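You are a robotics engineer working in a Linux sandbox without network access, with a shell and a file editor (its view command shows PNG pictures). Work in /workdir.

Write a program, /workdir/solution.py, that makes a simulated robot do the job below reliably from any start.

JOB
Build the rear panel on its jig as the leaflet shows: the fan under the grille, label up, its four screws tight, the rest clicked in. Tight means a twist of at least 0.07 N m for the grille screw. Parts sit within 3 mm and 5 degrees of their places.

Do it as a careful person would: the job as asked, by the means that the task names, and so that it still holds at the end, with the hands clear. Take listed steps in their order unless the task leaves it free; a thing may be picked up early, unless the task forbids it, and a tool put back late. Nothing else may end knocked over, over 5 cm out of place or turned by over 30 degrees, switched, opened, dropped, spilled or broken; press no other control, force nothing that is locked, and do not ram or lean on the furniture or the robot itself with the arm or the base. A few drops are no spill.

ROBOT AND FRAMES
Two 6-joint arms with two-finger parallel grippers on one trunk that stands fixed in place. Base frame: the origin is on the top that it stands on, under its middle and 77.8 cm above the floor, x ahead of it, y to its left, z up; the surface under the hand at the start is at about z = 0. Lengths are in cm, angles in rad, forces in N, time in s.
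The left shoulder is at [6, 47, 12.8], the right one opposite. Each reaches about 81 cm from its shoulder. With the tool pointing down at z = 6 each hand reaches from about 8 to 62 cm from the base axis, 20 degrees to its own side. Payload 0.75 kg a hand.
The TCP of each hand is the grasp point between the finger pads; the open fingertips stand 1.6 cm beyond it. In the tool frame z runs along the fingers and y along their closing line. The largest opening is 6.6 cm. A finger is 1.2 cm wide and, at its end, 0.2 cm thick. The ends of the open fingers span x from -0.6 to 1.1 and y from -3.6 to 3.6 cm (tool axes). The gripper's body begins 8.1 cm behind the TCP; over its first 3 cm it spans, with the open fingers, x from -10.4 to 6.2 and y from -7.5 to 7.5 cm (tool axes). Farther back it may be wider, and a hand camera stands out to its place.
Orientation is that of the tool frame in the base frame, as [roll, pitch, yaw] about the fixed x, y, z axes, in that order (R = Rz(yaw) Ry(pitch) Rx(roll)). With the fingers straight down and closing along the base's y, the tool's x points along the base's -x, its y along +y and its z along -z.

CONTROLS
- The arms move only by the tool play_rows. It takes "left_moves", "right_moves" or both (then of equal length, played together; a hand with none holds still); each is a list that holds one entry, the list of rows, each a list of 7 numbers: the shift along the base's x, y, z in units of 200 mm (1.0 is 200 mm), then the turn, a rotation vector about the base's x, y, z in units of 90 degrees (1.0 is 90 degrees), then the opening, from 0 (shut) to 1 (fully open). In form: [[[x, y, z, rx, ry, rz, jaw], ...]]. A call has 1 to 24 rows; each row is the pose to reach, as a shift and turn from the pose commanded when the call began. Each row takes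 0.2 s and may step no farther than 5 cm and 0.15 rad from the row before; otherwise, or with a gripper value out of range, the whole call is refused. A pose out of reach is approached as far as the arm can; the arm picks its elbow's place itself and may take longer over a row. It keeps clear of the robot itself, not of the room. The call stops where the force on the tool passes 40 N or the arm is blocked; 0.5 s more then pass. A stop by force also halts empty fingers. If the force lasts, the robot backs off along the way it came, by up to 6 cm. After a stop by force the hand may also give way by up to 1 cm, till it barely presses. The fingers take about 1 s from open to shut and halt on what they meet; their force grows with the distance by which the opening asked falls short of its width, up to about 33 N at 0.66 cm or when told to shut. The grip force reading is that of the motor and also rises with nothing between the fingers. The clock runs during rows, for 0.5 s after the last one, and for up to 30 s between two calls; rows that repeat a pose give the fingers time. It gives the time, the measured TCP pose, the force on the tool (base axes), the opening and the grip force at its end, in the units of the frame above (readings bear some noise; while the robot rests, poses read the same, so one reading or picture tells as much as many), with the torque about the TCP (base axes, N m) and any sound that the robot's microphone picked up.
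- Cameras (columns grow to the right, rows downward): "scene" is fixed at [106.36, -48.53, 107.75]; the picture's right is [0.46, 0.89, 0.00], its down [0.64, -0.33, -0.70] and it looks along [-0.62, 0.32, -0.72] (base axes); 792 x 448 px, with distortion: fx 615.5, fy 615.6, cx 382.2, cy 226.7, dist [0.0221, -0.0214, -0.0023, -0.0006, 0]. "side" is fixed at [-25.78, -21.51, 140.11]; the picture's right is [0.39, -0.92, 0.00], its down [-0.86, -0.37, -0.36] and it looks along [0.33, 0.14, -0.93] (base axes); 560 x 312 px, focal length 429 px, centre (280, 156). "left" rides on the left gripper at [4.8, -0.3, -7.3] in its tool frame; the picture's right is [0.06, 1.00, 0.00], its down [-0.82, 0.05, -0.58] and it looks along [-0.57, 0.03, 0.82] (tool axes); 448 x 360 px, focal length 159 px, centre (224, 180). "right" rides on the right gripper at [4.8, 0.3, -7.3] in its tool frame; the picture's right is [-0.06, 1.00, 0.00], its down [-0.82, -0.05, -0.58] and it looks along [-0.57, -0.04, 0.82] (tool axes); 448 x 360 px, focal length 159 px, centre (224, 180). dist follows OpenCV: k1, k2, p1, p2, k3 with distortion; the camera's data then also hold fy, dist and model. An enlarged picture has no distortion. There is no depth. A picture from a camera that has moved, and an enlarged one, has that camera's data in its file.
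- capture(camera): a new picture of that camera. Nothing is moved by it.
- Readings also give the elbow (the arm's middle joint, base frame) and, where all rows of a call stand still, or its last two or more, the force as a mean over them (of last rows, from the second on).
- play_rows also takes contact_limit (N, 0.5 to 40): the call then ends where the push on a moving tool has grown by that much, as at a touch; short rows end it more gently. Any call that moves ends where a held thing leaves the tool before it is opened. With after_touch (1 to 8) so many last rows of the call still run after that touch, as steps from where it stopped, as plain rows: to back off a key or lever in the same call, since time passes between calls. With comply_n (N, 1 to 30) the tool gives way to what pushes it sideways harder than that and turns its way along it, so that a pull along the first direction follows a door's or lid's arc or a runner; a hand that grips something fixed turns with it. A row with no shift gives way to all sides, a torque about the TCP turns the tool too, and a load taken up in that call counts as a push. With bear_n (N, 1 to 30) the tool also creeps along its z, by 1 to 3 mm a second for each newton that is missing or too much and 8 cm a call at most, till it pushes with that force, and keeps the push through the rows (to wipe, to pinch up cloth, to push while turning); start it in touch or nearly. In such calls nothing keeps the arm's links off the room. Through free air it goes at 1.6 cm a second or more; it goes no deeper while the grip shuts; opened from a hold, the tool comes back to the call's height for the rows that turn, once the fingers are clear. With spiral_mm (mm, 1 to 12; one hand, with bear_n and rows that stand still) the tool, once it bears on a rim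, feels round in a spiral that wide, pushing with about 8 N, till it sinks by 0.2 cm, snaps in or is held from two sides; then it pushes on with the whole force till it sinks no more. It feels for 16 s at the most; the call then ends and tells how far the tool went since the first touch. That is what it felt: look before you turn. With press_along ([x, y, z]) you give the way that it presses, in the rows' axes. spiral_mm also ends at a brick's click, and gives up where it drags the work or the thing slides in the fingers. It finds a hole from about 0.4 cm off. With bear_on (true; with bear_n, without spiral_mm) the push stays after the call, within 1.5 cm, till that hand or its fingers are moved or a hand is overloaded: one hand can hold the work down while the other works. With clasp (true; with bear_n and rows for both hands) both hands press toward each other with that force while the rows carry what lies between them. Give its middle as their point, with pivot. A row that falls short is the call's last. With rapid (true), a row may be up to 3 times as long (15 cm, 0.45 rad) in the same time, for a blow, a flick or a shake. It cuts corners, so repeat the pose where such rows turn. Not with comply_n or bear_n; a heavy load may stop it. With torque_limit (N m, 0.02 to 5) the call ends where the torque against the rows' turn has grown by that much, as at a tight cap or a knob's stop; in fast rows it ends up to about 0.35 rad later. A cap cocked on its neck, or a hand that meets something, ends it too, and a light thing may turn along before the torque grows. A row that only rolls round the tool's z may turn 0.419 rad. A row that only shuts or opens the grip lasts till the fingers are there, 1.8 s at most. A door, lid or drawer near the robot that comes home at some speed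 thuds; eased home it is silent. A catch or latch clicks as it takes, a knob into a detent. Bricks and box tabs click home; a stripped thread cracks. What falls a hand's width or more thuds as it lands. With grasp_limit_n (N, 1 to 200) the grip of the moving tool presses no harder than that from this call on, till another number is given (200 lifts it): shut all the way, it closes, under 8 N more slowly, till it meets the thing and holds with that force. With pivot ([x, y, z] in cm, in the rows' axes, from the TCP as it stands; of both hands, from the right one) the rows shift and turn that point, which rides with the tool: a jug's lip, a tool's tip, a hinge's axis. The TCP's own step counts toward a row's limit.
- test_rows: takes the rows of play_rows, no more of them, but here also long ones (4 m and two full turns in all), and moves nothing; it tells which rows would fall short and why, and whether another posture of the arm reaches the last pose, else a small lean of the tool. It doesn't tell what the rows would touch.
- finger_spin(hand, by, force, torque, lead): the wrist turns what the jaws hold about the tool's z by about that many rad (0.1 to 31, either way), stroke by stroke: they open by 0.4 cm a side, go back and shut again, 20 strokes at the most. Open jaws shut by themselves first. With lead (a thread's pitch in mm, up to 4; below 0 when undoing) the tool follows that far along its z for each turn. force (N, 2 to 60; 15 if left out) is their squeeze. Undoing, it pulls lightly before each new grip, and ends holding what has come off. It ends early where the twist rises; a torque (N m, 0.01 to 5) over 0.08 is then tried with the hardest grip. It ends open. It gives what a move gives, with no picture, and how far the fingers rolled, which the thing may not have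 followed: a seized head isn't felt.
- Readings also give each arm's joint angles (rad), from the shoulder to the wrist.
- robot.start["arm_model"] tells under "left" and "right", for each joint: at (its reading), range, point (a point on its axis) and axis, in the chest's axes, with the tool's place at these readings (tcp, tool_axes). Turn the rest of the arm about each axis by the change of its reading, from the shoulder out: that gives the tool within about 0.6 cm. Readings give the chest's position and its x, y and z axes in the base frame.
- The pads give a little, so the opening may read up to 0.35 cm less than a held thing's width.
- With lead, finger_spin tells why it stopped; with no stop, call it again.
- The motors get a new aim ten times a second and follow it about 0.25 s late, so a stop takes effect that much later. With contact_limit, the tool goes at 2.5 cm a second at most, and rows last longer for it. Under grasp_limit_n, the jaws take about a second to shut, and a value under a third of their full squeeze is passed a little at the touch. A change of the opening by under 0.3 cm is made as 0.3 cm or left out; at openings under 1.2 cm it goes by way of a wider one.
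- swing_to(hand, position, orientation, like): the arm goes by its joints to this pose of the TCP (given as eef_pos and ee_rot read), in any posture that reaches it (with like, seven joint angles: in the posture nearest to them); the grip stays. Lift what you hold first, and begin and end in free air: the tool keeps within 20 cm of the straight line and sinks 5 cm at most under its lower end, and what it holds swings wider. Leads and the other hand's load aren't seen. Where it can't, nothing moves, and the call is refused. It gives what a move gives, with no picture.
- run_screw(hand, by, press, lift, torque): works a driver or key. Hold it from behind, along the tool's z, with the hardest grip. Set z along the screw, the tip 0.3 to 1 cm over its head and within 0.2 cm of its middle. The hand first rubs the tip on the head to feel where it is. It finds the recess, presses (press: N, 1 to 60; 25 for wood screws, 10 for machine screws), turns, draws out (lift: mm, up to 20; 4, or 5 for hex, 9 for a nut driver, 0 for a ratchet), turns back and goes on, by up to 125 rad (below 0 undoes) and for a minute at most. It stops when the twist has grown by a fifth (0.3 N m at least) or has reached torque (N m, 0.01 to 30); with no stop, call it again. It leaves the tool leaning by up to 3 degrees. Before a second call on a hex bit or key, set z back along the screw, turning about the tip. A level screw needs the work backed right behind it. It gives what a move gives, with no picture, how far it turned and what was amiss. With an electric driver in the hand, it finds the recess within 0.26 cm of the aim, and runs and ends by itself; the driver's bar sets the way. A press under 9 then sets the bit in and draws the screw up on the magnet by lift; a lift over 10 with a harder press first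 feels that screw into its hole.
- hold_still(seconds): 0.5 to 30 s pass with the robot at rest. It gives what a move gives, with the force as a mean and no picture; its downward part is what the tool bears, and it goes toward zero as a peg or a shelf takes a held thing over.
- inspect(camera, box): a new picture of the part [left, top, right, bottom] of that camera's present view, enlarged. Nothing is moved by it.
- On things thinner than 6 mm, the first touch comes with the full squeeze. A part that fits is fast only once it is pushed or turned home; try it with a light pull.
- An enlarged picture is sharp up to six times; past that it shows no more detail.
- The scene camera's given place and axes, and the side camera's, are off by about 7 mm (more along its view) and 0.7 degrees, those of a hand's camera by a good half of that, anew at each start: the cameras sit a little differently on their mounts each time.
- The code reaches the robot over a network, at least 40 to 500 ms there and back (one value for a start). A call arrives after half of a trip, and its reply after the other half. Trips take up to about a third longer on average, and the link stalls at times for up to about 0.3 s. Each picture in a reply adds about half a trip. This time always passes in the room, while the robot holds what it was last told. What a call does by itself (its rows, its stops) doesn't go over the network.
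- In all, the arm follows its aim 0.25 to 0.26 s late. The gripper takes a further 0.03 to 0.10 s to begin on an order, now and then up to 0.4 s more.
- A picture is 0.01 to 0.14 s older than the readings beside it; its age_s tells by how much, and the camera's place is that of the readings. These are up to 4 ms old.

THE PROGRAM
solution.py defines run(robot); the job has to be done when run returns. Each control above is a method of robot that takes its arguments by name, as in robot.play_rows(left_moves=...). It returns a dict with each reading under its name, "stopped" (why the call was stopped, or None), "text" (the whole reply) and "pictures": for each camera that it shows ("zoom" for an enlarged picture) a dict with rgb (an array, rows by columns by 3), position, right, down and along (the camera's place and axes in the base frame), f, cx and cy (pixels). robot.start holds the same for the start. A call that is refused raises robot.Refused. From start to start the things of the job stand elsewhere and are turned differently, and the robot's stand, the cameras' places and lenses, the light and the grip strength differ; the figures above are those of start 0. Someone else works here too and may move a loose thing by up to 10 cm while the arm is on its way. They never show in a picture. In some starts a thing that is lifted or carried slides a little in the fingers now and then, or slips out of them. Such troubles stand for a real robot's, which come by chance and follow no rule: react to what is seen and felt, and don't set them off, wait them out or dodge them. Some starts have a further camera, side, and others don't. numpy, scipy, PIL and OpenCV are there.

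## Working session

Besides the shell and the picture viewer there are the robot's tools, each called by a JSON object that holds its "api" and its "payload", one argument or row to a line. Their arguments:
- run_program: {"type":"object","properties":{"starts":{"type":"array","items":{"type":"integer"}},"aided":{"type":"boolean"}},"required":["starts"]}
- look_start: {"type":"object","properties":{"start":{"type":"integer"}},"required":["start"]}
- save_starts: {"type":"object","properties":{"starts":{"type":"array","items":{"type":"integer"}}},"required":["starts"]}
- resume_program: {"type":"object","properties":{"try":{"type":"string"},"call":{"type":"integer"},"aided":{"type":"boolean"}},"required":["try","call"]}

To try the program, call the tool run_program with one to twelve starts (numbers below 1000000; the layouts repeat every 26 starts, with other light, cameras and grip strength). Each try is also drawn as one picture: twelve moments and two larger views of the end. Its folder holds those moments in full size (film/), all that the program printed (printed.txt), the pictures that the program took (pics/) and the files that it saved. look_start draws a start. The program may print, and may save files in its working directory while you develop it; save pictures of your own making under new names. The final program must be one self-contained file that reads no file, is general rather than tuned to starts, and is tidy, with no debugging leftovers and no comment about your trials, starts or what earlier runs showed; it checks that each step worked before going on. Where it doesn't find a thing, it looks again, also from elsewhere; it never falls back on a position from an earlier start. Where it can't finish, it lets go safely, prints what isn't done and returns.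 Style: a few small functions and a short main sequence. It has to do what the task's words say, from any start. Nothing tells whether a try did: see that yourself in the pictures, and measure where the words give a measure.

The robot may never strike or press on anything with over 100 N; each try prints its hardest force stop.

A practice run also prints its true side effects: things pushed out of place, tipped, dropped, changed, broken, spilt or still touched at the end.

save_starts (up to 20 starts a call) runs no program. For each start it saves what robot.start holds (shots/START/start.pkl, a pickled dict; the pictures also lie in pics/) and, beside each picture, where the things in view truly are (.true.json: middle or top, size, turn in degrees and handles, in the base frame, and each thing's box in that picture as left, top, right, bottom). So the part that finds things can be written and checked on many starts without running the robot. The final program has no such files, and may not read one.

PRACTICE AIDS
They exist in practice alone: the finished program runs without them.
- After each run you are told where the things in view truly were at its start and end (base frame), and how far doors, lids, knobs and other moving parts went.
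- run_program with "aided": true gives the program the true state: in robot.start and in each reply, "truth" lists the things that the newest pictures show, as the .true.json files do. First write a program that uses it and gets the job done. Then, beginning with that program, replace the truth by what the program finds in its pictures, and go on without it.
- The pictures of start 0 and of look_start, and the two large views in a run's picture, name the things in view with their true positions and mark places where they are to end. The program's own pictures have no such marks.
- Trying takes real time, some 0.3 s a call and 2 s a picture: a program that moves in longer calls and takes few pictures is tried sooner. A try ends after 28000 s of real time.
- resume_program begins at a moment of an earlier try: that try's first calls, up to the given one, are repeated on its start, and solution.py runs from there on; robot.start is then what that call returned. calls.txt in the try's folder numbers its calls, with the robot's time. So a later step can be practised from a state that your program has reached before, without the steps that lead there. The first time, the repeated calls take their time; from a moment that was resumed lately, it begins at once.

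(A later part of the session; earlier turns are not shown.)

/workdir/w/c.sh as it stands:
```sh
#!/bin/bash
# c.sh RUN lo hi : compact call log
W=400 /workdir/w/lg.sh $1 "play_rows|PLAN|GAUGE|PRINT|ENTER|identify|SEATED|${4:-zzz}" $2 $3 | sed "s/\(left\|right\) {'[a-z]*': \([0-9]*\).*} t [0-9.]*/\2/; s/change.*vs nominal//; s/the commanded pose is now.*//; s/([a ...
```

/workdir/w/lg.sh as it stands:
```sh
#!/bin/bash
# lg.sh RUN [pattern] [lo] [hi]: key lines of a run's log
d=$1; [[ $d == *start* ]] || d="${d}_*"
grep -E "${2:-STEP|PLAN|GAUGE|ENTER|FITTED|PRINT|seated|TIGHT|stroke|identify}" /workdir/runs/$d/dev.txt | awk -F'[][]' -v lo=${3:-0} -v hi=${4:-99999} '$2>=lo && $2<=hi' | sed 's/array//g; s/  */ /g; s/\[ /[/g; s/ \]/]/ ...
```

{"api": "run_program", "payload": {
  "starts": [107,108,109,110,111,112,113,114,115,116,117,118],
  "aided": true
}}

```text
start 107: the program ran to its end; ended at 2687 s after 1301 calls; force stops 0; side effects: none; picture: runs/087_start107/film.png
truly, at the start (base frame, cm): exhaust fan middle [22.2, 39.6, 1.3], turned 93.0 degrees; rear panel middle [41.8, 6.5, 0.8], turned 97.0 degrees; grille screw middle [13.2, 7.9, 0.4], turned -125.0 degrees; grille screw middle [25.7, -15.0, 0.4], turned -159.0 degrees; grille screw middle [0.0, -17.8, 0.4], turned -108.0 degrees; grille screw middle [28.2, -6.0, 1.4], turned -106.0 degrees; power inlet middle [32.0, 48.8, 1.3], turned 50.0 degrees; snap-in rocker middle [20.8, 31.4, 0.8], turned -99.0 degrees; port blank middle [25.6, 58.1, 0.9], turned -132.0 degrees; grommet middle [4.3, -6.8, 0.7], turned 54.0 degrees; grommet middle [12.5, -25.4, 0.7], turned -145.0 degrees; slot blank middle [46.6, 33.4, 0.9], turned -95.0 degrees; slot blank middle [35.6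, 30.1, 0.9], turned -179.0 degrees; slot blank middle [13.8, 17.3, 0.9], turned 131.0 degrees; slot blank middle [54.9, 39.2, 0.9], turned 83.0 degrees; electric cross screwdriver middle [34.4, -27.3, 15.9], turned -90.0 degrees
truly, at the end (base frame, cm): exhaust fan middle [25.8, 16.0, 2.3], turned -90.0 degrees; rear panel middle [25.8, 8.0, 4.3], turned -90.0 degrees; power inlet middle [23.8, 22.0, 3.1], turned -90.0 degrees; snap-in rocker middle [27.9, 22.0, 3.4], turned -90.0 degrees; port blank middle [23.7, 5.8, 4.0], turned 90.0 degrees; grommet middle [28.2, 8.0, 3.7], turned -73.0 degrees; grommet middle [28.2, 3.6, 3.7], turned -34.0 degrees; slot blank middle [25.8, -5.0, 4.0], turned 90.0 degrees; slot blank middle [25.8, -2.9, 4.0], turned -90.0 degrees; slot blank middle [25.8, -0.9, 4.0], turned -90.0 degrees; slot blank middle [25.8, -7.0, 4.0], turned -90.0 degrees; electric cross screwdriver middle [34.4, -27.3, 15.9], turned -90.0 degrees; way bar (green end pushed in: it drives in; red: o middle [33.9, -27.3, 10.8], slid to 0.5 (shut -0.5, open 0.5); cross screwdriver middle [34.5, -18.6, 10.1], turned -90.0 degrees; divider middle [24.0, -76.5, 4.4], turned -90.0 degrees; divider middle [24.0, -80.1, 4.4], turned -90.0 degrees
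truly, parts that move: exhaust fan rotor turns from 0 (shut) to 360 (open) degrees: 0 at the start, -1.6 to 1 on the way, 0.8 at the end; way bar (green end pushed in: it drives in; red: o slides from -5 (shut) to 5 (open) mm: 5 at the start, 5 to 5 on the way, 5 at the end; electric cross screwdriver shaft turns from 0 (shut) to 360 (open) degrees: 0 at the start, 0 to 0 on the way, 0 at the end
[223] fit screw 1: the screw is not where it was
[1301] The rear panel is built.
[1301] real 1500 s, 1301 calls

start 108: the program ran to its end; ended at 2868 s after 1389 calls; force stops 0; side effects: none; picture: runs/087_start108/film.png
truly, at the start (base frame, cm): exhaust fan middle [5.7, 30.4, 1.3], turned 145.0 degrees; rear panel middle [41.2, 3.8, 0.8], turned -86.0 degrees; grille screw middle [27.6, 5.2, 1.4], turned -136.0 degrees; grille screw middle [25.8, 1.2, 1.4], turned -179.0 degrees; grille screw middle [16.6, -37.9, 0.4], turned -152.0 degrees; power inlet middle [13.7, 19.8, 1.3], turned 90.0 degrees; snap-in rocker middle [39.4, 28.3, 0.8], turned 61.0 degrees; port blank middle [21.9, 33.5, 0.9], turned 6.0 degrees; grommet middle [14.2, -18.1, 0.7], turned -18.0 degrees; grommet middle [12.8, -28.6, 0.7], turned 8.0 degrees; slot blank middle [38.3, 43.0, 0.9], turned -77.0 degrees; slot blank middle [50.4, 27.8, 0.9], turned 177.0 degrees; slot blank middle [6.5, 10.7, 0.9], turned 15.0 degrees; slot blank middle [33.5, 26.1, 0.9], turned 151.0 degrees; electric cross screwdriver middle [34.4, -37.3, 15.9], turned -90.0 degrees; way bar (green end pushed in: it drives in; red: o middle [33.9, -37.3, 10.8], slid to 0.5 (shut -0.5, open 0.5)
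truly, at the end (base frame, cm): exhaust fan middle [25.8, 6.0, 2.3], turned -90.0 degrees; rear panel middle [25.8, -2.0, 4.3], turned -90.0 degrees; grille screw middle [28.3, 3.5, 3.4], turned 90.0 degrees; grille screw middle [23.3, 8.5, 3.4], turned 123.0 degrees; power inlet middle [23.8, 12.0, 3.1], turned -90.0 degrees; snap-in rocker middle [27.9, 12.0, 3.4], turned -90.0 degrees; port blank middle [23.7, -4.2, 4.0], turned -90.0 degrees; grommet middle [28.2, -2.0, 3.7], turned -77.0 degrees; grommet middle [28.2, -6.4, 3.7], turned -43.0 degrees; slot blank middle [25.8, -17.0, 4.0], turned 90.0 degrees; slot blank middle [25.8, -15.0, 4.0], turned 90.0 degrees; slot blank middle [25.8, -10.9, 4.0], turned -90.0 degrees; slot blank middle [25.8, -13.0, 4.0], turned 90.0 degrees; electric cross screwdriver middle [34.4, -37.3, 15.9], turned -90.0 degrees; way bar (green end pushed in: it drives in; red: o middle [33.9, -37.3, 10.8], slid to 0.5 (shut -0.5, open 0.5); cross screwdriver middle [34.5, -28.6, 10.1], turned -90.0 degrees
truly, parts that move: way bar (green end pushed in: it drives in; red: o slides from -5 (shut) to 5 (open) mm: 5 at the start, 5 to 5 on the way, 5 at the end; exhaust fan rotor turns from 0 (shut) to 360 (open) degrees: 0 at the start, -0.5 to 0.4 on the way, 0.1 at the end; electric cross screwdriver shaft turns from 0 (shut) to 360 (open) degrees: 0 at the start, 0 to 0 on the way, 0 at the end
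[172] clear the jig: the screw is not where it was
[1389] The rear panel is built.
[1389] real 1602 s, 1389 calls

start 109: the program ran to its end; ended at 2811 s after 1410 calls; force stops 0; side effects: none; picture: runs/087_start109/film.png
truly, at the start (base frame, cm): exhaust fan middle [29.8, 38.7, 1.3], turned -150.0 degrees; rear panel middle [39.8, 2.8, 0.8], turned -93.0 degrees; grille screw middle [14.8, -22.4, 0.4], turned 128.0 degrees; grille screw middle [2.3, -18.2, 0.4], turned 84.0 degrees; power inlet middle [11.5, 19.2, 1.3], turned -43.0 degrees; snap-in rocker middle [37.5, 40.1, 0.8], turned 69.0 degrees; port blank middle [40.1, 27.3, 0.9], turned -101.0 degrees; grommet middle [26.9, -34.0, 0.7], turned -10.0 degrees; grommet middle [4.3, -13.1, 0.7], turned -69.0 degrees; slot blank middle [22.2, 29.3, 0.9], turned -39.0 degrees; slot blank middle [32.6, 26.1, 0.9], turned -10.0 degrees; slot blank middle [10.1, 4.2, 0.9], turned 99.0 degrees; slot blank middle [47.1, 35.9, 0.9], turned -14.0 degrees; electric cross screwdriver middle [34.4, -32.3, 15.9], turned -90.0 degrees; way bar (green end pushed in: it drives in; red: o middle [33.9, -32.3, 10.8], slid to 0.5 (shut -0.5, open 0.5); electric cross screwdriver shaft middle [34.5, -32.3, 5.5], turned to 0.0 degrees (shut 0.0, open 360.0)
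truly, at the end (base frame, cm): exhaust fan middle [25.8, 11.0, 2.3], turned -90.0 degrees; rear panel middle [25.8, 3.0, 4.3], turned -90.0 degrees; grille screw middle [23.3, 8.5, 3.4], turned -110.0 degrees; power inlet middle [23.8, 17.0, 3.1], turned -90.0 degrees; snap-in rocker middle [27.9, 17.0, 3.4], turned -90.0 degrees; port blank middle [23.7, 0.8, 4.0], turned -90.0 degrees; grommet middle [28.2, -1.4, 3.7], turned -86.0 degrees; grommet middle [28.2, 3.0, 3.7], turned 8.0 degrees; slot blank middle [25.8, -10.0, 4.0], turned -90.0 degrees; slot blank middle [25.8, -8.0, 4.0], turned -90.0 degrees; slot blank middle [25.8, -5.9, 4.0], turned 90.0 degrees; slot blank middle [25.8, -12.0, 4.0], turned -90.0 degrees; electric cross screwdriver middle [34.4, -32.3, 15.9], turned -90.0 degrees; way bar (green end pushed in: it drives in; red: o middle [33.9, -32.3, 10.8], slid to 0.5 (shut -0.5, open 0.5); cross screwdriver middle [34.5, -23.6, 10.1], turned -90.0 degrees; divider middle [24.0, -81.5, 4.4], turned -90.0 degrees
truly, parts that move: way bar (green end pushed in: it drives in; red: o slides from -5 (shut) to 5 (open) mm: 5 at the start, 5 to 5 on the way, 5 at the end; electric cross screwdriver shaft turns from 0 (shut) to 360 (open) degrees: 0 at the start, 0 to 0 on the way, 0 at the end; exhaust fan rotor turns from 0 (shut) to 360 (open) degrees: 0 at the start, -2.2 to 0 on the way, -2.1 at the end
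[1131] fit grommet 2: the grommet does not click
[1410] The rear panel is built.
[1410] real 1580 s, 1410 calls

start 110: the program ran to its end; ended at 2642 s after 1423 calls; force stops 0; side effects: none; picture: runs/087_start110/film.png
truly, at the start (base frame, cm): exhaust fan middle [4.9, 19.2, 1.3], turned -162.0 degrees; rear panel middle [40.2, 0.1, 0.8], turned -87.0 degrees; grille screw middle [4.7, -14.5, 0.4], turned 111.0 degrees; grille screw middle [17.8, -37.0, 0.4], turned 123.0 degrees; grille screw middle [14.1, -30.9, 0.4], turned -140.0 degrees; grille screw middle [6.6, -9.5, 0.4], turned -66.0 degrees; power inlet middle [12.8, 1.0, 1.3], turned 135.0 degrees; snap-in rocker middle [28.7, 30.1, 0.8], turned 176.0 degrees; port blank middle [17.9, 37.4, 0.9], turned 165.0 degrees; grommet middle [9.4, -24.9, 0.7], turned -124.0 degrees; grommet middle [11.7, -14.0, 0.7], turned -7.0 degrees; slot blank middle [9.7, 10.2, 0.9], turned 55.0 degrees; slot blank middle [22.8, 26.5, 0.9], turned 29.0 degrees; slot blank middle [40.0, 24.7, 0.9], turned 139.0 degrees; slot blank middle [13.0, 27.7, 0.9], turned -29.0 degrees; cross screwdriver middle [34.5, -28.6, 10.1], turned -90.0 degrees
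truly, at the end (base frame, cm): exhaust fan middle [25.8, 6.0, 2.3], turned -90.0 degrees; rear panel middle [25.8, -2.0, 4.3], turned -90.0 degrees; grille screw middle [28.3, 3.5, 3.4], turned 121.0 degrees; power inlet middle [23.8, 12.0, 3.1], turned -90.0 degrees; snap-in rocker middle [27.9, 12.0, 3.4], turned -90.0 degrees; port blank middle [23.7, -4.2, 4.0], turned -90.0 degrees; grommet middle [28.2, -6.4, 3.7], turned -164.0 degrees; grommet middle [28.2, -2.0, 3.7], turned -57.0 degrees; slot blank middle [25.8, -10.9, 4.0], turned 90.0 degrees; slot blank middle [25.8, -13.0, 4.0], turned -90.0 degrees; slot blank middle [25.8, -15.0, 4.0], turned 90.0 degrees; slot blank middle [25.8, -17.0, 4.0], turned -90.0 degrees; electric cross screwdriver middle [34.4, -37.3, 15.9], turned -90.0 degrees; way bar (green end pushed in: it drives in; red: o middle [33.9, -37.3, 10.8], slid to 0.5 (shut -0.5, open 0.5); cross screwdriver middle [34.5, -28.6, 10.1], turned -90.0 degrees; electric cross screwdriver shaft middle [34.5, -37.3, 5.5], turned to 0.0 degrees (shut 0.0, open 360.0)
truly, parts that move: exhaust fan rotor turns from 0 (shut) to 360 (open) degrees: 0 at the start, -1 to 1 on the way, 0.8 at the end; electric cross screwdriver shaft turns from 0 (shut) to 360 (open) degrees: 0 at the start, 0 to 0 on the way, 0 at the end; way bar (green end pushed in: it drives in; red: o slides from -5 (shut) to 5 (open) mm: 5 at the start, 5 to 5 on the way, 5 at the end
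[498] fit screw 4: the screw does not go in
[1423] The rear panel is built.
[1423] real 1623 s, 1423 calls

start 111: the program ran to its end; ended at 2362 s after 1393 calls; force stops 1, the hardest at 40 N; side effects: none; picture: runs/087_start111/film.png
truly, at the start (base frame, cm): exhaust fan middle [20.7, 55.1, 1.3], turned -133.0 degrees; rear panel middle [42.9, 9.8, 0.8], turned -88.0 degrees; grille screw middle [15.3, -14.0, 0.4], turned -124.0 degrees; grille screw middle [27.1, 15.3, 1.4], turned 121.0 degrees; grille screw middle [9.9, -17.3, 0.4], turned 66.0 degrees; power inlet middle [31.0, 47.0, 1.3], turned 43.0 degrees; snap-in rocker middle [22.8, 47.7, 0.8], turned 55.0 degrees; port blank middle [29.0, 35.9, 0.9], turned 40.0 degrees; grommet middle [44.8, -16.2, 0.7], turned -168.0 degrees; grommet middle [42.4, -11.0, 0.7], turned 121.0 degrees; slot blank middle [5.0, 21.8, 0.9], turned 78.0 degrees; slot blank middle [9.4, 13.1, 0.9], turned -109.0 degrees; slot blank middle [14.1, 34.8, 0.9], turned -112.0 degrees; slot blank middle [39.0, 40.1, 0.9], turned 169.0 degrees; electric cross screwdriver middle [34.4, -27.3, 15.9], turned -90.0 degrees; way bar (green end pushed in: it drives in; red: o middle [33.9, -27.3, 10.8], slid to 0.5 (shut -0.5, open 0.5)
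truly, at the end (base frame, cm): exhaust fan middle [25.8, 16.0, 2.3], turned -90.0 degrees; rear panel middle [25.8, 8.0, 4.3], turned -90.0 degrees; power inlet middle [23.8, 22.0, 3.1], turned -90.0 degrees; snap-in rocker middle [27.9, 22.0, 3.4], turned -90.0 degrees; port blank middle [23.7, 5.8, 4.0], turned -90.0 degrees; grommet middle [28.2, 3.6, 3.7], turned -37.0 degrees; grommet middle [28.2, 8.0, 3.7], turned 51.0 degrees; slot blank middle [25.8, -2.9, 4.0], turned 90.0 degrees; slot blank middle [25.8, -0.9, 4.0], turned -90.0 degrees; slot blank middle [25.8, -4.9, 4.0], turned 90.0 degrees; slot blank middle [25.8, -7.0, 4.0], turned -90.0 degrees; electric cross screwdriver middle [34.4, -27.3, 15.9], turned -90.0 degrees; way bar (green end pushed in: it drives in; red: o middle [33.9, -27.3, 10.8], slid to 0.5 (shut -0.5, open 0.5); cross screwdriver middle [34.5, -18.6, 10.1], turned -90.0 degrees; divider middle [24.0, -76.5, 4.4], turned -90.0 degrees; divider middle [24.0, -80.1, 4.4], turned -90.0 degrees
truly, parts that move: way bar (green end pushed in: it drives in; red: o slides from -5 (shut) to 5 (open) mm: 5 at the start, 5 to 5 on the way, 5 at the end; exhaust fan rotor turns from 0 (shut) to 360 (open) degrees: 0 at the start, -2.5 to 0.1 on the way, -1.6 at the end; electric cross screwdriver shaft turns from 0 (shut) to 360 (open) degrees: 0 at the start, 0 to 0 on the way, 0 at the end
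[319] fit screw 3: the left hand does not get to its place
[1189] fit grommet 1: the grommet does not click
[1393] The rear panel is built.
[1393] real 1470 s, 1393 calls

start 112: the program ran to its end; ended at 2362 s after 1319 calls; force stops 0; side effects: none; picture: runs/087_start112/film.png
truly, at the start (base frame, cm): exhaust fan middle [22.5, 42.4, 1.3], turned -157.0 degrees; rear panel middle [41.2, -2.4, 0.8], turned -92.0 degrees; grille screw middle [26.9, -13.0, 1.4], turned -131.0 degrees; grille screw middle [26.2, -6.8, 1.4], turned 118.0 degrees; grille screw middle [28.8, -16.1, 1.4], turned 51.0 degrees; power inlet middle [24.0, 19.4, 1.3], turned -136.0 degrees; snap-in rocker middle [10.1, 0.2, 0.8], turned 54.0 degrees; port blank middle [35.7, 28.9, 0.9], turned -4.0 degrees; grommet middle [40.9, -25.3, 0.7], turned -29.0 degrees; grommet middle [14.5, -30.4, 0.7], turned 46.0 degrees; slot blank middle [5.5, 29.2, 0.9], turned 147.0 degrees; slot blank middle [39.5, 23.1, 0.9], turned 105.0 degrees; slot blank middle [37.2, 18.1, 0.9], turned -86.0 degrees; slot blank middle [5.3, 17.6, 0.9], turned -29.0 degrees; cross screwdriver middle [34.5, -28.6, 10.1], turned -90.0 degrees; exhaust fan rotor middle [22.5, 42.4, 1.2], turned to 0.0 degrees (shut 0.0, open 360.0)
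truly, at the end (base frame, cm): exhaust fan middle [25.8, 6.0, 2.3], turned -90.0 degrees; rear panel middle [25.8, -2.0, 4.3], turned -90.0 degrees; grille screw middle [23.3, 3.5, 3.4], turned -174.0 degrees; grille screw middle [28.3, 3.5, 3.4], turned 97.0 degrees; power inlet middle [23.8, 12.0, 3.1], turned -89.0 degrees; snap-in rocker middle [27.9, 12.0, 3.4], turned -90.0 degrees; port blank middle [23.7, -4.2, 4.0], turned -90.0 degrees; grommet middle [28.2, -2.0, 3.7], turned 89.0 degrees; grommet middle [28.2, -6.4, 3.7], turned -13.0 degrees; slot blank middle [25.8, -17.0, 4.0], turned 90.0 degrees; slot blank middle [25.8, -15.0, 4.0], turned -90.0 degrees; slot blank middle [25.8, -10.9, 4.0], turned 90.0 degrees; slot blank middle [25.8, -12.9, 4.0], turned -90.0 degrees; electric cross screwdriver middle [34.4, -37.3, 15.9], turned -90.0 degrees; way bar (green end pushed in: it drives in; red: o middle [33.9, -37.3, 10.8], slid to 0.5 (shut -0.5, open 0.5); cross screwdriver middle [34.5, -28.6, 10.1], turned -90.0 degrees
truly, parts that move: exhaust fan rotor turns from 0 (shut) to 360 (open) degrees: 0 at the start, -0.8 to 1.5 on the way, 0.5 at the end; way bar (green end pushed in: it drives in; red: o slides from -5 (shut) to 5 (open) mm: 5 at the start, 5 to 5 on the way, 5 at the end; electric cross screwdriver shaft turns from 0 (shut) to 360 (open) degrees: 0 at the start, 0 to 0 on the way, 0 at the end
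[322] fit screw 2: the screw is not where it was
[1319] The rear panel is built.
[1319] real 1548 s, 1319 calls

start 113: the program ran to its end; ended at 2291 s after 1277 calls; force stops 0; side effects: none; picture: runs/087_start113/film.png
truly, at the start (base frame, cm): exhaust fan middle [7.0, 12.8, 1.3], turned 135.0 degrees; rear panel middle [42.0, 4.4, 0.8], turned -85.0 degrees; grille screw middle [33.2, 3.5, 0.7], turned -12.0 degrees; power inlet middle [41.6, 32.3, 1.3], turned 7.0 degrees; snap-in rocker middle [34.7, 41.9, 0.8], turned 156.0 degrees; port blank middle [23.9, 40.1, 0.9], turned 179.0 degrees; grommet middle [9.4, -33.1, 0.7], turned 62.0 degrees; grommet middle [17.3, -33.3, 0.7], turned 127.0 degrees; slot blank middle [40.1, 48.7, 0.9], turned 40.0 degrees; slot blank middle [18.3, 30.7, 0.9], turned -72.0 degrees; slot blank middle [57.6, 30.6, 0.9], turned -121.0 degrees; slot blank middle [31.5, 31.0, 0.9], turned -94.0 degrees; electric cross screwdriver middle [34.4, -32.3, 15.9], turned -90.0 degrees; way bar (green end pushed in: it drives in; red: o middle [33.9, -32.3, 10.8], slid to 0.5 (shut -0.5, open 0.5); electric cross screwdriver shaft middle [34.5, -32.3, 5.5], turned to 0.0 degrees (shut 0.0, open 360.0); cross screwdriver middle [34.5, -23.6, 10.1], turned -90.0 degrees
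truly, at the end (base frame, cm): exhaust fan middle [25.8, 11.0, 2.3], turned -90.0 degrees; rear panel middle [25.8, 3.0, 4.3], turned -90.0 degrees; power inlet middle [23.8, 17.0, 3.1], turned -90.0 degrees; snap-in rocker middle [27.9, 17.0, 3.4], turned -91.0 degrees; port blank middle [23.7, 0.8, 4.0], turned 90.0 degrees; grommet middle [28.2, -1.4, 3.7], turned 80.0 degrees; grommet middle [28.2, 3.0, 3.7], turned -152.0 degrees; slot blank middle [25.8, -12.0, 4.0], turned -90.0 degrees; slot blank middle [25.8, -5.9, 4.0], turned 90.0 degrees; slot blank middle [25.8, -9.9, 4.0], turned -90.0 degrees; slot blank middle [25.8, -7.9, 4.0], turned 90.0 degrees; electric cross screwdriver middle [34.4, -32.3, 15.9], turned -90.0 degrees; way bar (green end pushed in: it drives in; red: o middle [33.9, -32.3, 10.8], slid to 0.5 (shut -0.5, open 0.5); electric cross screwdriver shaft middle [34.5, -32.3, 5.5], turned to 0.0 degrees (shut 0.0, open 360.0); cross screwdriver middle [34.5, -23.6, 10.1], turned -90.0 degrees; divider middle [24.0, -81.5, 4.4], turned -90.0 degrees
truly, parts that move: way bar (green end pushed in: it drives in; red: o slides from -5 (shut) to 5 (open) mm: 5 at the start, 5 to 5 on the way, 5 at the end; electric cross screwdriver shaft turns from 0 (shut) to 360 (open) degrees: 0 at the start, 0 to 0 on the way, 0 at the end; exhaust fan rotor turns from 0 (shut) to 360 (open) degrees: 0 at the start, -1 to 0.7 on the way, 0.1 at the end
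[212] fit screw 1: the screw is not where it was
[1148] fit slot blank 3: the slot blank cannot be put down as it is held
[1277] The rear panel is built.
[1277] real 1446 s, 1277 calls

start 114: the program ran to its end; ended at 2630 s after 1532 calls; force stops 0; side effects: none; picture: runs/087_start114/film.png
truly, at the start (base frame, cm): exhaust fan middle [9.2, 9.7, 1.3], turned -4.0 degrees; rear panel middle [43.2, 6.9, 0.8], turned -91.0 degrees; grille screw middle [33.7, -6.0, 0.4], turned 163.0 degrees; grille screw middle [24.7, -37.5, 0.4], turned -147.0 degrees; grille screw middle [22.3, -3.3, 1.4], turned -142.0 degrees; grille screw middle [4.3, -34.5, 0.4], turned 136.0 degrees; power inlet middle [23.6, 35.0, 1.3], turned 88.0 degrees; snap-in rocker middle [18.2, 22.6, 0.8], turned -137.0 degrees; port blank middle [30.7, 27.1, 0.9], turned -73.0 degrees; grommet middle [4.9, -8.6, 0.7], turned 150.0 degrees; grommet middle [15.7, -13.6, 0.7], turned 123.0 degrees; slot blank middle [44.9, 38.4, 0.9], turned -176.0 degrees; slot blank middle [12.9, -0.5, 0.9], turned 152.0 degrees; slot blank middle [22.2, 49.4, 0.9], turned 151.0 degrees; slot blank middle [3.1, 30.9, 0.9], turned 103.0 degrees; cross screwdriver middle [34.5, -28.6, 10.1], turned -90.0 degrees
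truly, at the end (base frame, cm): exhaust fan middle [25.8, 6.0, 2.3], turned -90.0 degrees; rear panel middle [25.8, -2.0, 4.3], turned -90.0 degrees; grille screw middle [28.3, 3.5, 3.4], turned 14.0 degrees; grille screw middle [28.3, 8.5, 3.4], turned -163.0 degrees; grille screw middle [23.3, 8.5, 3.4], turned 106.0 degrees; grille screw middle [23.3, 3.5, 3.4], turned 91.0 degrees; power inlet middle [23.8, 12.0, 3.1], turned -90.0 degrees; snap-in rocker middle [27.9, 12.0, 3.4], turned -90.0 degrees; port blank middle [23.7, -4.2, 4.0], turned -90.0 degrees; grommet middle [28.2, -6.4, 3.7], turned -150.0 degrees; grommet middle [28.2, -2.0, 3.7], turned 13.0 degrees; slot blank middle [25.8, -15.0, 4.0], turned 90.0 degrees; slot blank middle [25.8, -10.9, 4.0], turned 90.0 degrees; slot blank middle [25.8, -17.0, 4.0], turned -90.0 degrees; slot blank middle [25.8, -12.9, 4.0], turned 90.0 degrees; electric cross screwdriver middle [34.4, -37.3, 15.9], turned -90.0 degrees
truly, parts that move: exhaust fan rotor turns from 0 (shut) to 360 (open) degrees: 0 at the start, -1.4 to 0.1 on the way, -1.4 at the end; way bar (green end pushed in: it drives in; red: o slides from -5 (shut) to 5 (open) mm: 5 at the start, 5 to 5 on the way, 5 at the end; electric cross screwdriver shaft turns from 0 (shut) to 360 (open) degrees: 0 at the start, 0 to 0 on the way, 0 at the end
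[452] fit screw 4: the screw is not where it was
[1532] The rear panel is built.
[1532] real 1547 s, 1532 calls

start 115: the program ran to its end; ended at 2369 s after 1293 calls; force stops 0; side effects: none; picture: runs/087_start115/film.png
truly, at the start (base frame, cm): exhaust fan middle [9.7, 22.2, 1.3], turned -160.0 degrees; rear panel middle [42.0, 3.0, 0.8], turned -95.0 degrees; grille screw middle [16.1, -12.7, 0.4], turned -168.0 degrees; grille screw middle [11.7, -6.5, 0.4], turned -100.0 degrees; grille screw middle [28.8, -0.7, 1.4], turned 128.0 degrees; power inlet middle [16.9, 19.7, 1.3], turned 174.0 degrees; snap-in rocker middle [24.5, 20.4, 0.8], turned 10.0 degrees; port blank middle [50.1, 28.7, 0.9], turned 12.0 degrees; grommet middle [11.1, -14.3, 0.7], turned -102.0 degrees; grommet middle [2.4, -30.5, 0.7], turned -140.0 degrees; slot blank middle [27.7, 28.0, 0.9], turned 173.0 degrees; slot blank middle [20.8, 28.0, 0.9], turned -40.0 degrees; slot blank middle [10.9, 11.5, 0.9], turned 8.0 degrees; slot blank middle [23.4, 46.2, 0.9], turned -28.0 degrees; cross screwdriver middle [34.5, -28.6, 10.1], turned -90.0 degrees; rear panel leaflet middle [62.9, -4.5, 13.3], turned -91.0 degrees
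truly, at the end (base frame, cm): exhaust fan middle [25.8, 6.0, 2.3], turned -90.0 degrees; rear panel middle [25.8, -2.0, 4.3], turned -90.0 degrees; grille screw middle [23.3, 8.5, 3.4], turned 160.0 degrees; grille screw middle [23.3, 3.5, 3.4], turned -118.0 degrees; power inlet middle [23.8, 12.0, 3.1], turned -90.0 degrees; snap-in rocker middle [27.9, 12.0, 3.4], turned -90.0 degrees; port blank middle [23.7, -4.2, 4.0], turned -90.0 degrees; grommet middle [28.2, -2.0, 3.7], turned -161.0 degrees; grommet middle [28.2, -6.4, 3.7], turned 140.0 degrees; slot blank middle [25.8, -13.0, 4.0], turned 90.0 degrees; slot blank middle [25.8, -15.0, 4.0], turned -90.0 degrees; slot blank middle [25.8, -10.9, 4.0], turned -90.0 degrees; slot blank middle [25.8, -17.0, 4.0], turned -90.0 degrees; electric cross screwdriver middle [34.4, -37.3, 15.9], turned -90.0 degrees; way bar (green end pushed in: it drives in; red: o middle [33.9, -37.3, 10.8], slid to 0.5 (shut -0.5, open 0.5); cross screwdriver middle [34.5, -28.6, 10.1], turned -90.0 degrees
truly, parts that move: way bar (green end pushed in: it drives in; red: o slides from -5 (shut) to 5 (open) mm: 5 at the start, 5 to 5 on the way, 5 at the end; exhaust fan rotor turns from 0 (shut) to 360 (open) degrees: 0 at the start, -1.3 to 0.1 on the way, -1.1 at the end; electric cross screwdriver shaft turns from 0 (shut) to 360 (open) degrees: 0 at the start, 0 to 0 on the way, 0 at the end
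[1293] The rear panel is built.
[1293] real 1448 s, 1293 calls

start 116: the program ran to its end; ended at 2425 s after 1426 calls; force stops 0; side effects: none; picture: runs/087_start116/film.png
truly, at the start (base frame, cm): exhaust fan middle [31.0, 36.0, 1.3], turned -161.0 degrees; rear panel middle [40.9, -2.9, 0.8], turned -83.0 degrees; grille screw middle [10.5, -1.0, 0.4], turned 132.0 degrees; grille screw middle [28.1, -7.6, 1.4], turned -169.0 degrees; grille screw middle [22.3, -4.8, 1.4], turned -5.0 degrees; grille screw middle [17.9, -14.6, 0.4], turned -125.0 degrees; power inlet middle [41.1, 18.5, 1.3], turned 26.0 degrees; snap-in rocker middle [61.8, 18.8, 0.8], turned 155.0 degrees; port blank middle [30.7, 24.4, 0.9], turned -94.0 degrees; grommet middle [26.3, -25.6, 0.7], turned -52.0 degrees; grommet middle [9.4, -5.7, 0.7], turned -77.0 degrees; slot blank middle [17.4, 27.3, 0.9], turned 157.0 degrees; slot blank middle [28.9, 45.6, 0.9], turned 146.0 degrees; slot blank middle [41.2, 34.1, 0.9], turned 7.0 degrees; slot blank middle [9.8, 10.2, 0.9], turned -145.0 degrees; cross screwdriver middle [34.5, -28.6, 10.1], turned -90.0 degrees
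truly, at the end (base frame, cm): exhaust fan middle [25.8, 6.0, 2.3], turned -90.0 degrees; rear panel middle [25.8, -2.0, 4.3], turned -90.0 degrees; power inlet middle [23.8, 12.0, 3.1], turned -90.0 degrees; snap-in rocker middle [27.9, 12.0, 3.4], turned -90.0 degrees; port blank middle [23.7, -4.2, 4.0], turned -90.0 degrees; grommet middle [28.2, -6.4, 3.7], turned 135.0 degrees; grommet middle [28.2, -2.0, 3.7], turned -41.0 degrees; slot blank middle [25.8, -13.0, 4.0], turned 90.0 degrees; slot blank middle [25.8, -17.0, 4.0], turned 90.0 degrees; slot blank middle [25.8, -15.0, 4.0], turned -90.0 degrees; slot blank middle [25.8, -10.9, 4.0], turned -90.0 degrees; electric cross screwdriver middle [34.4, -37.3, 15.9], turned -90.0 degrees; way bar (green end pushed in: it drives in; red: o middle [33.9, -37.3, 10.8], slid to 0.5 (shut -0.5, open 0.5); cross screwdriver middle [34.5, -28.6, 10.1], turned -90.0 degrees; electric cross screwdriver shaft middle [34.5, -37.3, 5.5], turned to 0.0 degrees (shut 0.0, open 360.0)
truly, parts that move: exhaust fan rotor turns from 0 (shut) to 360 (open) degrees: 0 at the start, -1.6 to 0.1 on the way, -0.5 at the end; way bar (green end pushed in: it drives in; red: o slides from -5 (shut) to 5 (open) mm: 5 at the start, 5 to 5 on the way, 5 at the end; electric cross screwdriver shaft turns from 0 (shut) to 360 (open) degrees: 0 at the start, 0 to 0 on the way, 0 at the end
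[148] clear the jig: the screw is not where it was
[1426] The rear panel is built.
[1426] real 1669 s, 1426 calls

start 117: the program ran to its end; ended at 2346 s after 1332 calls; force stops 0; side effects: none; picture: runs/087_start117/film.png
truly, at the start (base frame, cm): exhaust fan middle [17.9, 14.6, 1.3], turned 96.0 degrees; rear panel middle [36.7, -8.7, 0.8], turned -90.0 degrees; grille screw middle [22.8, -34.0, 0.4], turned -61.0 degrees; grille screw middle [24.4, -21.7, 1.4], turned 9.0 degrees; power inlet middle [16.0, 32.7, 1.3], turned -161.0 degrees; snap-in rocker middle [35.0, 21.8, 0.8], turned 63.0 degrees; port blank middle [49.4, 26.2, 0.9], turned 103.0 degrees; grommet middle [5.2, -10.3, 0.7], turned 31.0 degrees; grommet middle [21.1, -27.8, 0.7], turned 143.0 degrees; slot blank middle [8.8, -1.3, 0.9], turned -13.0 degrees; slot blank middle [27.7, 19.6, 0.9], turned -33.0 degrees; slot blank middle [5.7, 18.0, 0.9], turned -78.0 degrees; slot blank middle [37.6, 14.8, 0.9], turned 77.0 degrees; rear panel leaflet middle [55.4, -8.1, 13.3], turned -95.0 degrees; cross screwdriver middle [29.5, -33.6, 10.1], turned -90.0 degrees; exhaust fan rotor middle [17.9, 14.6, 1.2], turned to 1.7 degrees (shut 0.0, open 360.0)
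truly, at the end (base frame, cm): exhaust fan middle [20.8, 1.0, 2.3], turned -90.0 degrees; rear panel middle [20.8, -7.0, 4.3], turned -90.0 degrees; power inlet middle [18.8, 7.0, 3.1], turned -90.0 degrees; snap-in rocker middle [22.9, 7.0, 3.4], turned -90.0 degrees; port blank middle [18.7, -9.2, 4.0], turned 90.0 degrees; grommet middle [23.2, -7.0, 3.7], turned 83.0 degrees; grommet middle [23.2, -11.4, 3.7], turned 11.0 degrees; slot blank middle [20.8, -15.9, 4.0], turned -90.0 degrees; slot blank middle [20.8, -19.9, 4.0], turned 90.0 degrees; slot blank middle [20.8, -22.0, 4.0], turned 90.0 degrees; slot blank middle [20.8, -17.9, 4.0], turned 90.0 degrees; electric cross screwdriver middle [29.4, -42.3, 15.9], turned -90.0 degrees; way bar (green end pushed in: it drives in; red: o middle [28.9, -42.3, 10.8], slid to 0.5 (shut -0.5, open 0.5); cross screwdriver middle [29.5, -33.6, 10.1], turned -90.0 degrees
truly, parts that move: exhaust fan rotor turns from 0 (shut) to 360 (open) degrees: 1.7 at the start, 1.1 to 2.2 on the way, 1.7 at the end; way bar (green end pushed in: it drives in; red: o slides from -5 (shut) to 5 (open) mm: 5 at the start, 5 to 5 on the way, 5 at the end; electric cross screwdriver shaft turns from 0 (shut) to 360 (open) degrees: 0 at the start, 0 to 0 on the way, 0 at the end
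[1332] The rear panel is built.
[1332] real 1347 s, 1332 calls

start 118: the program ran to its end; ended at 2654 s after 1413 calls; force stops 0; side effects: none; picture: runs/087_start118/film.png
truly, at the start (base frame, cm): exhaust fan middle [33.5, 34.3, 1.3], turned -77.0 degrees; rear panel middle [42.0, 8.3, 0.8], turned -87.0 degrees; grille screw middle [22.6, 9.7, 1.4], turned 38.0 degrees; grille screw middle [41.3, -11.8, 0.4], turned -118.0 degrees; grille screw middle [27.4, -19.7, 0.4], turned 126.0 degrees; power inlet middle [11.5, 24.3, 1.3], turned 49.0 degrees; snap-in rocker middle [47.4, 35.4, 0.8], turned -162.0 degrees; port blank middle [41.1, 33.1, 0.9], turned -89.0 degrees; grommet middle [25.4, -13.0, 0.7], turned 103.0 degrees; grommet middle [15.5, -6.0, 0.7], turned 144.0 degrees; slot blank middle [43.0, 50.1, 0.9], turned -35.0 degrees; slot blank middle [20.5, 42.5, 0.9], turned 112.0 degrees; slot blank middle [16.1, 31.4, 0.9], turned -43.0 degrees; slot blank middle [17.7, 55.5, 0.9], turned 168.0 degrees; electric cross screwdriver middle [34.4, -27.3, 15.9], turned -90.0 degrees; way bar (green end pushed in: it drives in; red: o middle [33.9, -27.3, 10.8], slid to 0.5 (shut -0.5, open 0.5)
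truly, at the end (base frame, cm): exhaust fan middle [25.8, 16.0, 2.3], turned -90.0 degrees; rear panel middle [25.8, 8.0, 4.3], turned -90.0 degrees; grille screw middle [23.3, 13.5, 3.4], turned -158.0 degrees; grille screw middle [28.3, 13.5, 3.4], turned 68.0 degrees; grille screw middle [28.3, 18.5, 3.4], turned 74.0 degrees; power inlet middle [23.8, 22.0, 3.1], turned -89.0 degrees; snap-in rocker middle [27.9, 22.0, 3.4], turned -90.0 degrees; port blank middle [23.7, 5.8, 4.0], turned -90.0 degrees; grommet middle [28.2, 3.6, 3.7], turned 85.0 degrees; grommet middle [28.2, 8.0, 3.7], turned 98.0 degrees; slot blank middle [25.8, -4.9, 4.0], turned 90.0 degrees; slot blank middle [25.8, -2.9, 4.0], turned -90.0 degrees; slot blank middle [25.8, -0.9, 4.0], turned 90.0 degrees; slot blank middle [25.8, -7.0, 4.0], turned -90.0 degrees; electric cross screwdriver middle [34.4, -27.3, 15.9], turned -90.0 degrees; way bar (green end pushed in: it drives in; red: o middle [33.9, -27.3, 10.8], slid to 0.5 (shut -0.5, open 0.5)
truly, parts that move: way bar (green end pushed in: it drives in; red: o slides from -5 (shut) to 5 (open) mm: 5 at the start, 5 to 5 on the way, 5 at the end; exhaust fan rotor turns from 0 (shut) to 360 (open) degrees: 0 at the start, -1.1 to 0.2 on the way, -0.3 at the end; electric cross screwdriver shaft turns from 0 (shut) to 360 (open) degrees: 0 at the start, 0 to 0 on the way, 0 at the end
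[1201] fit grommet 1: the grommet is not where it was
[1413] The rear panel is built.
[1413] real 1508 s, 1413 calls
```

```bash
cd /workdir; W=140 w/lg.sh 087_start109 "STEP|PLAN|THUMB|ENTER|FITTED|SEATED|PRINT" 1085 1175; W=140 w/c.sh 087_start109 1108 1131; W=140 w/lg.sh 087_start111 "STEP|PLAN|THUMB|ENTER|FITTED|SEATED|PRINT" 1140 1240;  W=140 w/c.sh 087_start111 1168 1189
```

```text
[1113] THUMB
[1131] PRINT fit grommet 2: the grommet does not click
[1131] STEP clear the jig
[1132] PLAN grommet right from [28.1 -1.3 3.9] to [12. -4. 0.] z 1.00 final False lean 2 0 w 2.3 1.5 s
[1155] STEP fit grommet 2
[1155] PLAN grommet left from [12.1 -4.1 0.7] to [28.1 -1.3 3.] z 1.00 final True lean 1 0 w 2.3 0.6 s
[1109] 6 [28.9,-1.54,5.11] F [1.8,7.9,18.7] w 2.12 32.6 
[1110] 3 [28.9,-1.54,5.11] F [-2.3,5.7,20.7] w 2.12 32.8 
[1111] 3 [28.89,-1.55,5.11] F [-1.0,9.0,25.9] w 2.12 32.8 
[1112] 3 [28.89,-1.56,5.11] F [0.4,15.8,33.6] w 2.12 33.0 
[1113] 3 [28.89,-1.53,5.15] F [5.5,8.2,2.8] w 2.12 33.6 
[1114] 3 [28.87,-1.49,5.19] F [0.7,-0.4,-1.1] w 3.42 0.0 
[1115] 4 [29.65,-1.73,8.16] F [-0.5,-1.2,-5.8] w 3.42 0.1 
[1116] 3 [29.51,-1.75,8.21] F [-2.9,-4.7,-2.7] w 1.62 0.1 
[1117] 4 [28.93,-1.54,5.92] F [2.5,2.7,8.3] w 1.64 1.2 
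[1118] 3 [29.08,-1.65,5.96] F [1.0,1.2,-0.6] w 1.62 0.0 
[1119] 3 [29.22,-1.4,6.43] F [-3.7,-6.1,-2.2] w 1.62 0.1 
[1120] 3 [29.12,-1.59,5.92] F [2.8,5.3,0.9] w 1.62 0.1 
[1121] 3 [29.08,-1.67,5.99] F [3.4,4.9,-3.7] w 1.62 0.1 
[1122] 3 [29.09,-1.64,6.04] F [0.2,0.6,-1.3] w 1.62 0.0 
[1123] 3 [29.09,-1.56,6.02] F [4.5,5.9,0.9] w 1.62 0.1 
[1124] 3 [29.04,-1.67,5.87] F [5.6,6.8,10.0] w 1.64 0.3 
[1125] 3 [29.04,-1.67,5.87] F [0.6,-1.2,8.5] w 1.64 0.0 
[1126] 5 [29.19,-1.79,5.72] F [-0.5,5.5,12.0] w 1.75 4.0 
[1127] 3 [29.2,-1.78,5.71] F [-1.5,5.4,16.6] w 1.75 4.4 
[1128] 3 [29.21,-1.8,5.7] F [-1.4,8.2,22.2] w 1.76 5.2 
[1129] 3 [29.21,-1.82,5.69] F [-0.9,11.8,26.8] w 1.78 5.4 
[1130] 3 [29.23,-1.81,5.68] F [2.0,17.7,35.1] w 1.76 4.8 
[1131] 3 [29.2,-1.73,5.85] F [-5.1,-5.0,-0.8] w 1.64 0.0 
[1131] PRINT fit grommet 2: the grommet does not click
[1167] THUMB
[1189] PRINT fit grommet 1: the grommet does not click
[1189] STEP clear the jig
[1190] PLAN grommet left from [28.4 8. 3.7] to [40. 8. 0.] z 1.00 final False lean 4 0 w 2.3 1.1 s
[1212] STEP fit grommet 1
[1212] PLAN grommet left from [40. 7.9 0.8] to [28.3 8.2 3.] z 1.00 final True lean 0 0 w 2.3 0.8 s
[1234] ENTER click_in True [0.05 0.09 -0.03 -3.03 -1.37 -0.09] [2.1, -6.8, 0.1] True
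[1237] SEATED grommet [-0.01 0.06 0.02 -0.2 -0. 0.] ([28.2, 8.0, 3.7], 51.0, 0)
[1237] FITTED grommet [28.33 8.16 3.71] ([28.2, 8.0, 3.7], 51.0, 0)
[1237] STEP fit grommet 2
[1237] PLAN grommet right from [45.1 -16. 0.7] to [28.3 3.8 3.] z 1.00 final True lean 10 10 w 2.3 0.6 s
[1168] 3 [28.48,6.81,5.47] F [3.8,6.5,3.2] w 3.38 0.0 
[1169] 4 [28.26,5.89,8.15] F [5.7,13.2,-1.4] w 3.43 0.1 
[1170] 3 [28.29,5.86,8.1] F [3.5,6.9,1.2] w 1.64 0.0 
[1171] 4 [28.32,6.89,6.23] F [-6.6,-16.1,-0.7] w 1.64 0.3 
[1172] 3 [28.36,7.18,6.77] F [-0.1,0.7,0.6] w 1.64 0.1 
[1173] 3 [28.4,7.18,6.74] F [1.1,4.0,1.3] w 1.64 0.1 
[1174] 3 [28.29,6.9,6.24] F [1.2,2.6,0.4] w 1.64 0.0 
[1175] 3 [28.37,7.09,6.75] F [-5.4,-12.5,-2.7] w 1.64 0.1 
[1176] 3 [28.28,6.99,6.22] F [3.0,10.7,1.9] w 1.64 0.2 
[1177] 3 [28.29,6.98,6.22] F [6.3,15.7,0.4] w 1.64 0.7 
[1178] 3 [28.31,6.98,6.26] F [0.3,2.1,-3.0] w 1.64 0.0 
[1179] 3 [28.26,6.87,6.35] F [-3.9,-9.6,-2.9] w 1.64 0.0 
[1180] 3 [28.38,7.03,6.36] F [3.6,9.8,1.9] w 1.64 0.0 
[1181] 3 [28.38,7.05,6.23] F [-5.0,-9.9,2.3] w 1.64 0.3 
[1182] 3 [28.38,7.06,6.22] F [-2.9,-6.4,4.9] w 1.64 0.2 
[1183] 4 [28.33,6.98,6.1] F [3.6,8.8,15.2] w 1.64 0.0 
[1184] 3 [28.33,6.97,6.1] F [1.7,3.7,16.9] w 1.64 0.1 
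[1185] 3 [28.33,6.96,6.09] F [1.9,6.3,22.3] w 1.64 0.0 
[1186] 3 [28.32,6.96,6.08] F [3.7,10.7,28.6] w 1.61 0.2 
[1187] 3 [28.34,6.97,6.13] F [-2.3,-3.6,2.9] w 1.64 0.1 stop 3 : the force on the tool passed its limit at 40 N 
[1189] 1 [28.33,6.96,6.24] F [0.1,1.5,0.8] w 1.61 0.0 
[1189] PRINT fit grommet 1: the grommet does not click
```

```bash
cd /workdir; W=150 w/lg.sh 087_start110 "STEP|PLAN|GAUGE|fit panel|ENTER|FITTED|SEATED|PRINT" 380 545 | sed 's/change.*vs nominal//' | cut -c1-130; W=150 w/lg.sh 087_start113 "STEP|PLAN|GAUGE|ENTER|FITTED|PRINT" 1130 1185| cut -c1-150
```

```text
[386] GAUGE screw  [-0.34 0.05 -0.14 -1.42 -0.3 1.95] w 0.78 depth 9.42
[389] GAUGE screw  [-0.29 0.05 -0.24 -1.46 -0.21 1.75] w 0.78 depth 9.32
[392] GAUGE screw  [-0.28 0.05 -0.25 -1.63 -0.16 1.51] w 0.78 depth 9.30
[393] fit panel share 0.92 moved [-0.1 0.04 -0.09 0.09 -0.52 -0.05] at [25.89 -2.07 3.41]
[393] fit panel share 0.63 moved [-0.02 -0. -0. -0. -0. 0.] at [25.87 -2.08 3.41]
[405] GAUGE screw  [-0.28 0.04 -0.26 -1.6 -0.1 1.26] w 0.78 depth 9.30
[412] GAUGE screw  [-0.27 0.04 -0.28 -1.69 -0.06 1.04] w 0.78 depth 9.27
[425] GAUGE screw  [-0.27 0.04 -0.28 -1.77 0.03 0.78] w 0.78 depth 9.28
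[432] GAUGE screw  [-0.26 0.04 -0.28 -1.82 0.07 0.49] w 0.78 depth 9.27
[439] GAUGE screw  [-0.26 0.04 -0.29 -1.96 0.07 0.24] w 0.78 depth 9.26
[440] ENTER stand_in False [-0.1 -0.25 0.98 -0.54 -0.34 0.07] [1.2, -6.2, -2.5] False
[442] GAUGE screw  [-0.28 0.04 -0.26 -1.98 0. 0.13] w 0.78 depth 9.30
[446] GAUGE screw  [-0.28 0.04 -0.25 -2.07 -0.07 -0.13] w 0.78 depth 9.31
[447] fit panel share 0.90 moved [-0.03 -0.02 -0.03 -0.02 -0.57 -0.01] at [25.96 -2.12 3.47]
[447] fit panel share 0.83 moved [-0.01 -0. 0. -0. -0. -0.] at [25.95 -2.13 3.47]
[461] GAUGE screw  [-0.27 0.04 -0.27 -2.2 0.33 -0.36] w 0.78 depth 9.29
[476] GAUGE screw  [-0.27 0.03 -0.27 -2.18 0.47 -0.56] w 0.78 depth 9.29
[481] GAUGE screw  [-0.26 0.03 -0.27 -2.31 0.56 -0.78] w 0.78 depth 9.28
[488] GAUGE screw  [-0.26 0.03 -0.27 -2.34 0.57 -0.85] w 0.78 depth 9.28
[496] GAUGE screw  [-0.26 0.03 -0.27 -2.39 0.63 -1.07] w 0.78 depth 9.28
[497] ENTER stand_in False [-0.12 -0.06 0.75 0.38 -0.02 -0.01] [1.3, -1.1, -5.4] False
[498] PRINT fit screw 4: the screw does not go in
[498] STEP clear the jig
[506] STEP fit screw 4
[506] PLAN screw left from [38.1 7.9 0.7] to [23.5 3.4 3.2] z 1.00 final True lean 45 30 w 0.85 3.3 s
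[517] GAUGE screw  [0. -0.03 0.01 1.2 1.45 -0.46] w 0.78 depth 9.37
[520] GAUGE screw  [0. -0.02 0. 1.17 1.39 -0.34] w 0.78 depth 9.36
[523] GAUGE screw  [-0. -0.03 0.01 1.31 1.17 -0.28] w 0.78 depth 9.37
[524] fit panel share 0.92 moved [-0.05 0.02 -0.06 0.07 -0.59 -0.05] at [25.94 -2.09 3.44]
[524] fit panel share 0.78 moved [-0.01 -0.01 0. -0. -0. 0.] at [25.93 -2.1 3.44]
[534] GAUGE screw  [0.01 -0.04 -0.01 1.79 1.69 -0.6] w 0.78 depth 9.35
[534] ENTER stand_in True [-0.12 0.07 0.07 -0.1 0.14 0.01] [0.8, -1.2, 2.1] False
[537] SEATED screw [-0.05 0.01 0. -0.66 -0.2 -0.03] ([23.3, 3.5, 3.8], -174.0, 0)
[537] FITTED screw [23.51 3.4 3.85] ([23.3, 3.5, 3.8], -174.0, 0)
[537] STEP tighten screw 1
[539] SEATED screw [0.01 -0.07 0.05 -1.28 -0.37 -0.09] ([23.3, 8.5, 3.8], -42.0, 0)
[1133] ENTER click_in True [0.05 -0.03 -0.05 -2.26 -1.56 0.07] [0.6, 0.1, 1.3] True
[1136] FITTED slot blank [25.46 -7.97 3.97] ([25.8, -7.9, 4.0], 90.0, 0)
[1136] STEP fit slot blank 3
[1136] PLAN slot blank left from [57.3 30.5 0.8] to [25.5 -10. 3.1] z 1.00 final True lean 20 20 w 0.47 0.2 s
[1148] GAUGE slot blank change [-0.06 -0.1 0.02 -1.22 0.07 -0.12] vs nominal [-0.04 0.01 0.05 -0.74 0.58 -0.17] w 0.38 depth 10.10
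[1148] PRINT fit slot blank 3: the slot blank cannot be put down as it is held
[1157] PLAN slot blank left from [40. 24. 0.8] to [25.5 -10. 3.1] z 1.00 final True lean 20 20 w 0.47 0.2 s
[1168] GAUGE slot blank change [0.05 0.02 0.02 -0.04 -0.02 1.04] vs nominal [-0.08 -0.01 -0.12 0.47 -0.01 -0.66] w 0.38 depth 9.98
[1171] GAUGE slot blank change [-0.03 0.01 -0.03 -0. 0.18 0.] vs nominal [-0.11 -0.01 -0.1 0.47 -0.19 -0.67] w 0.38 depth 10.01
[1182] GAUGE slot blank change [0.02 -0. 0.02 -0.08 0.41 0.03] vs nominal [-0.08 -0.01 -0.1 0.4 -0.6 -0.73] w 0.38 depth 9.99
```

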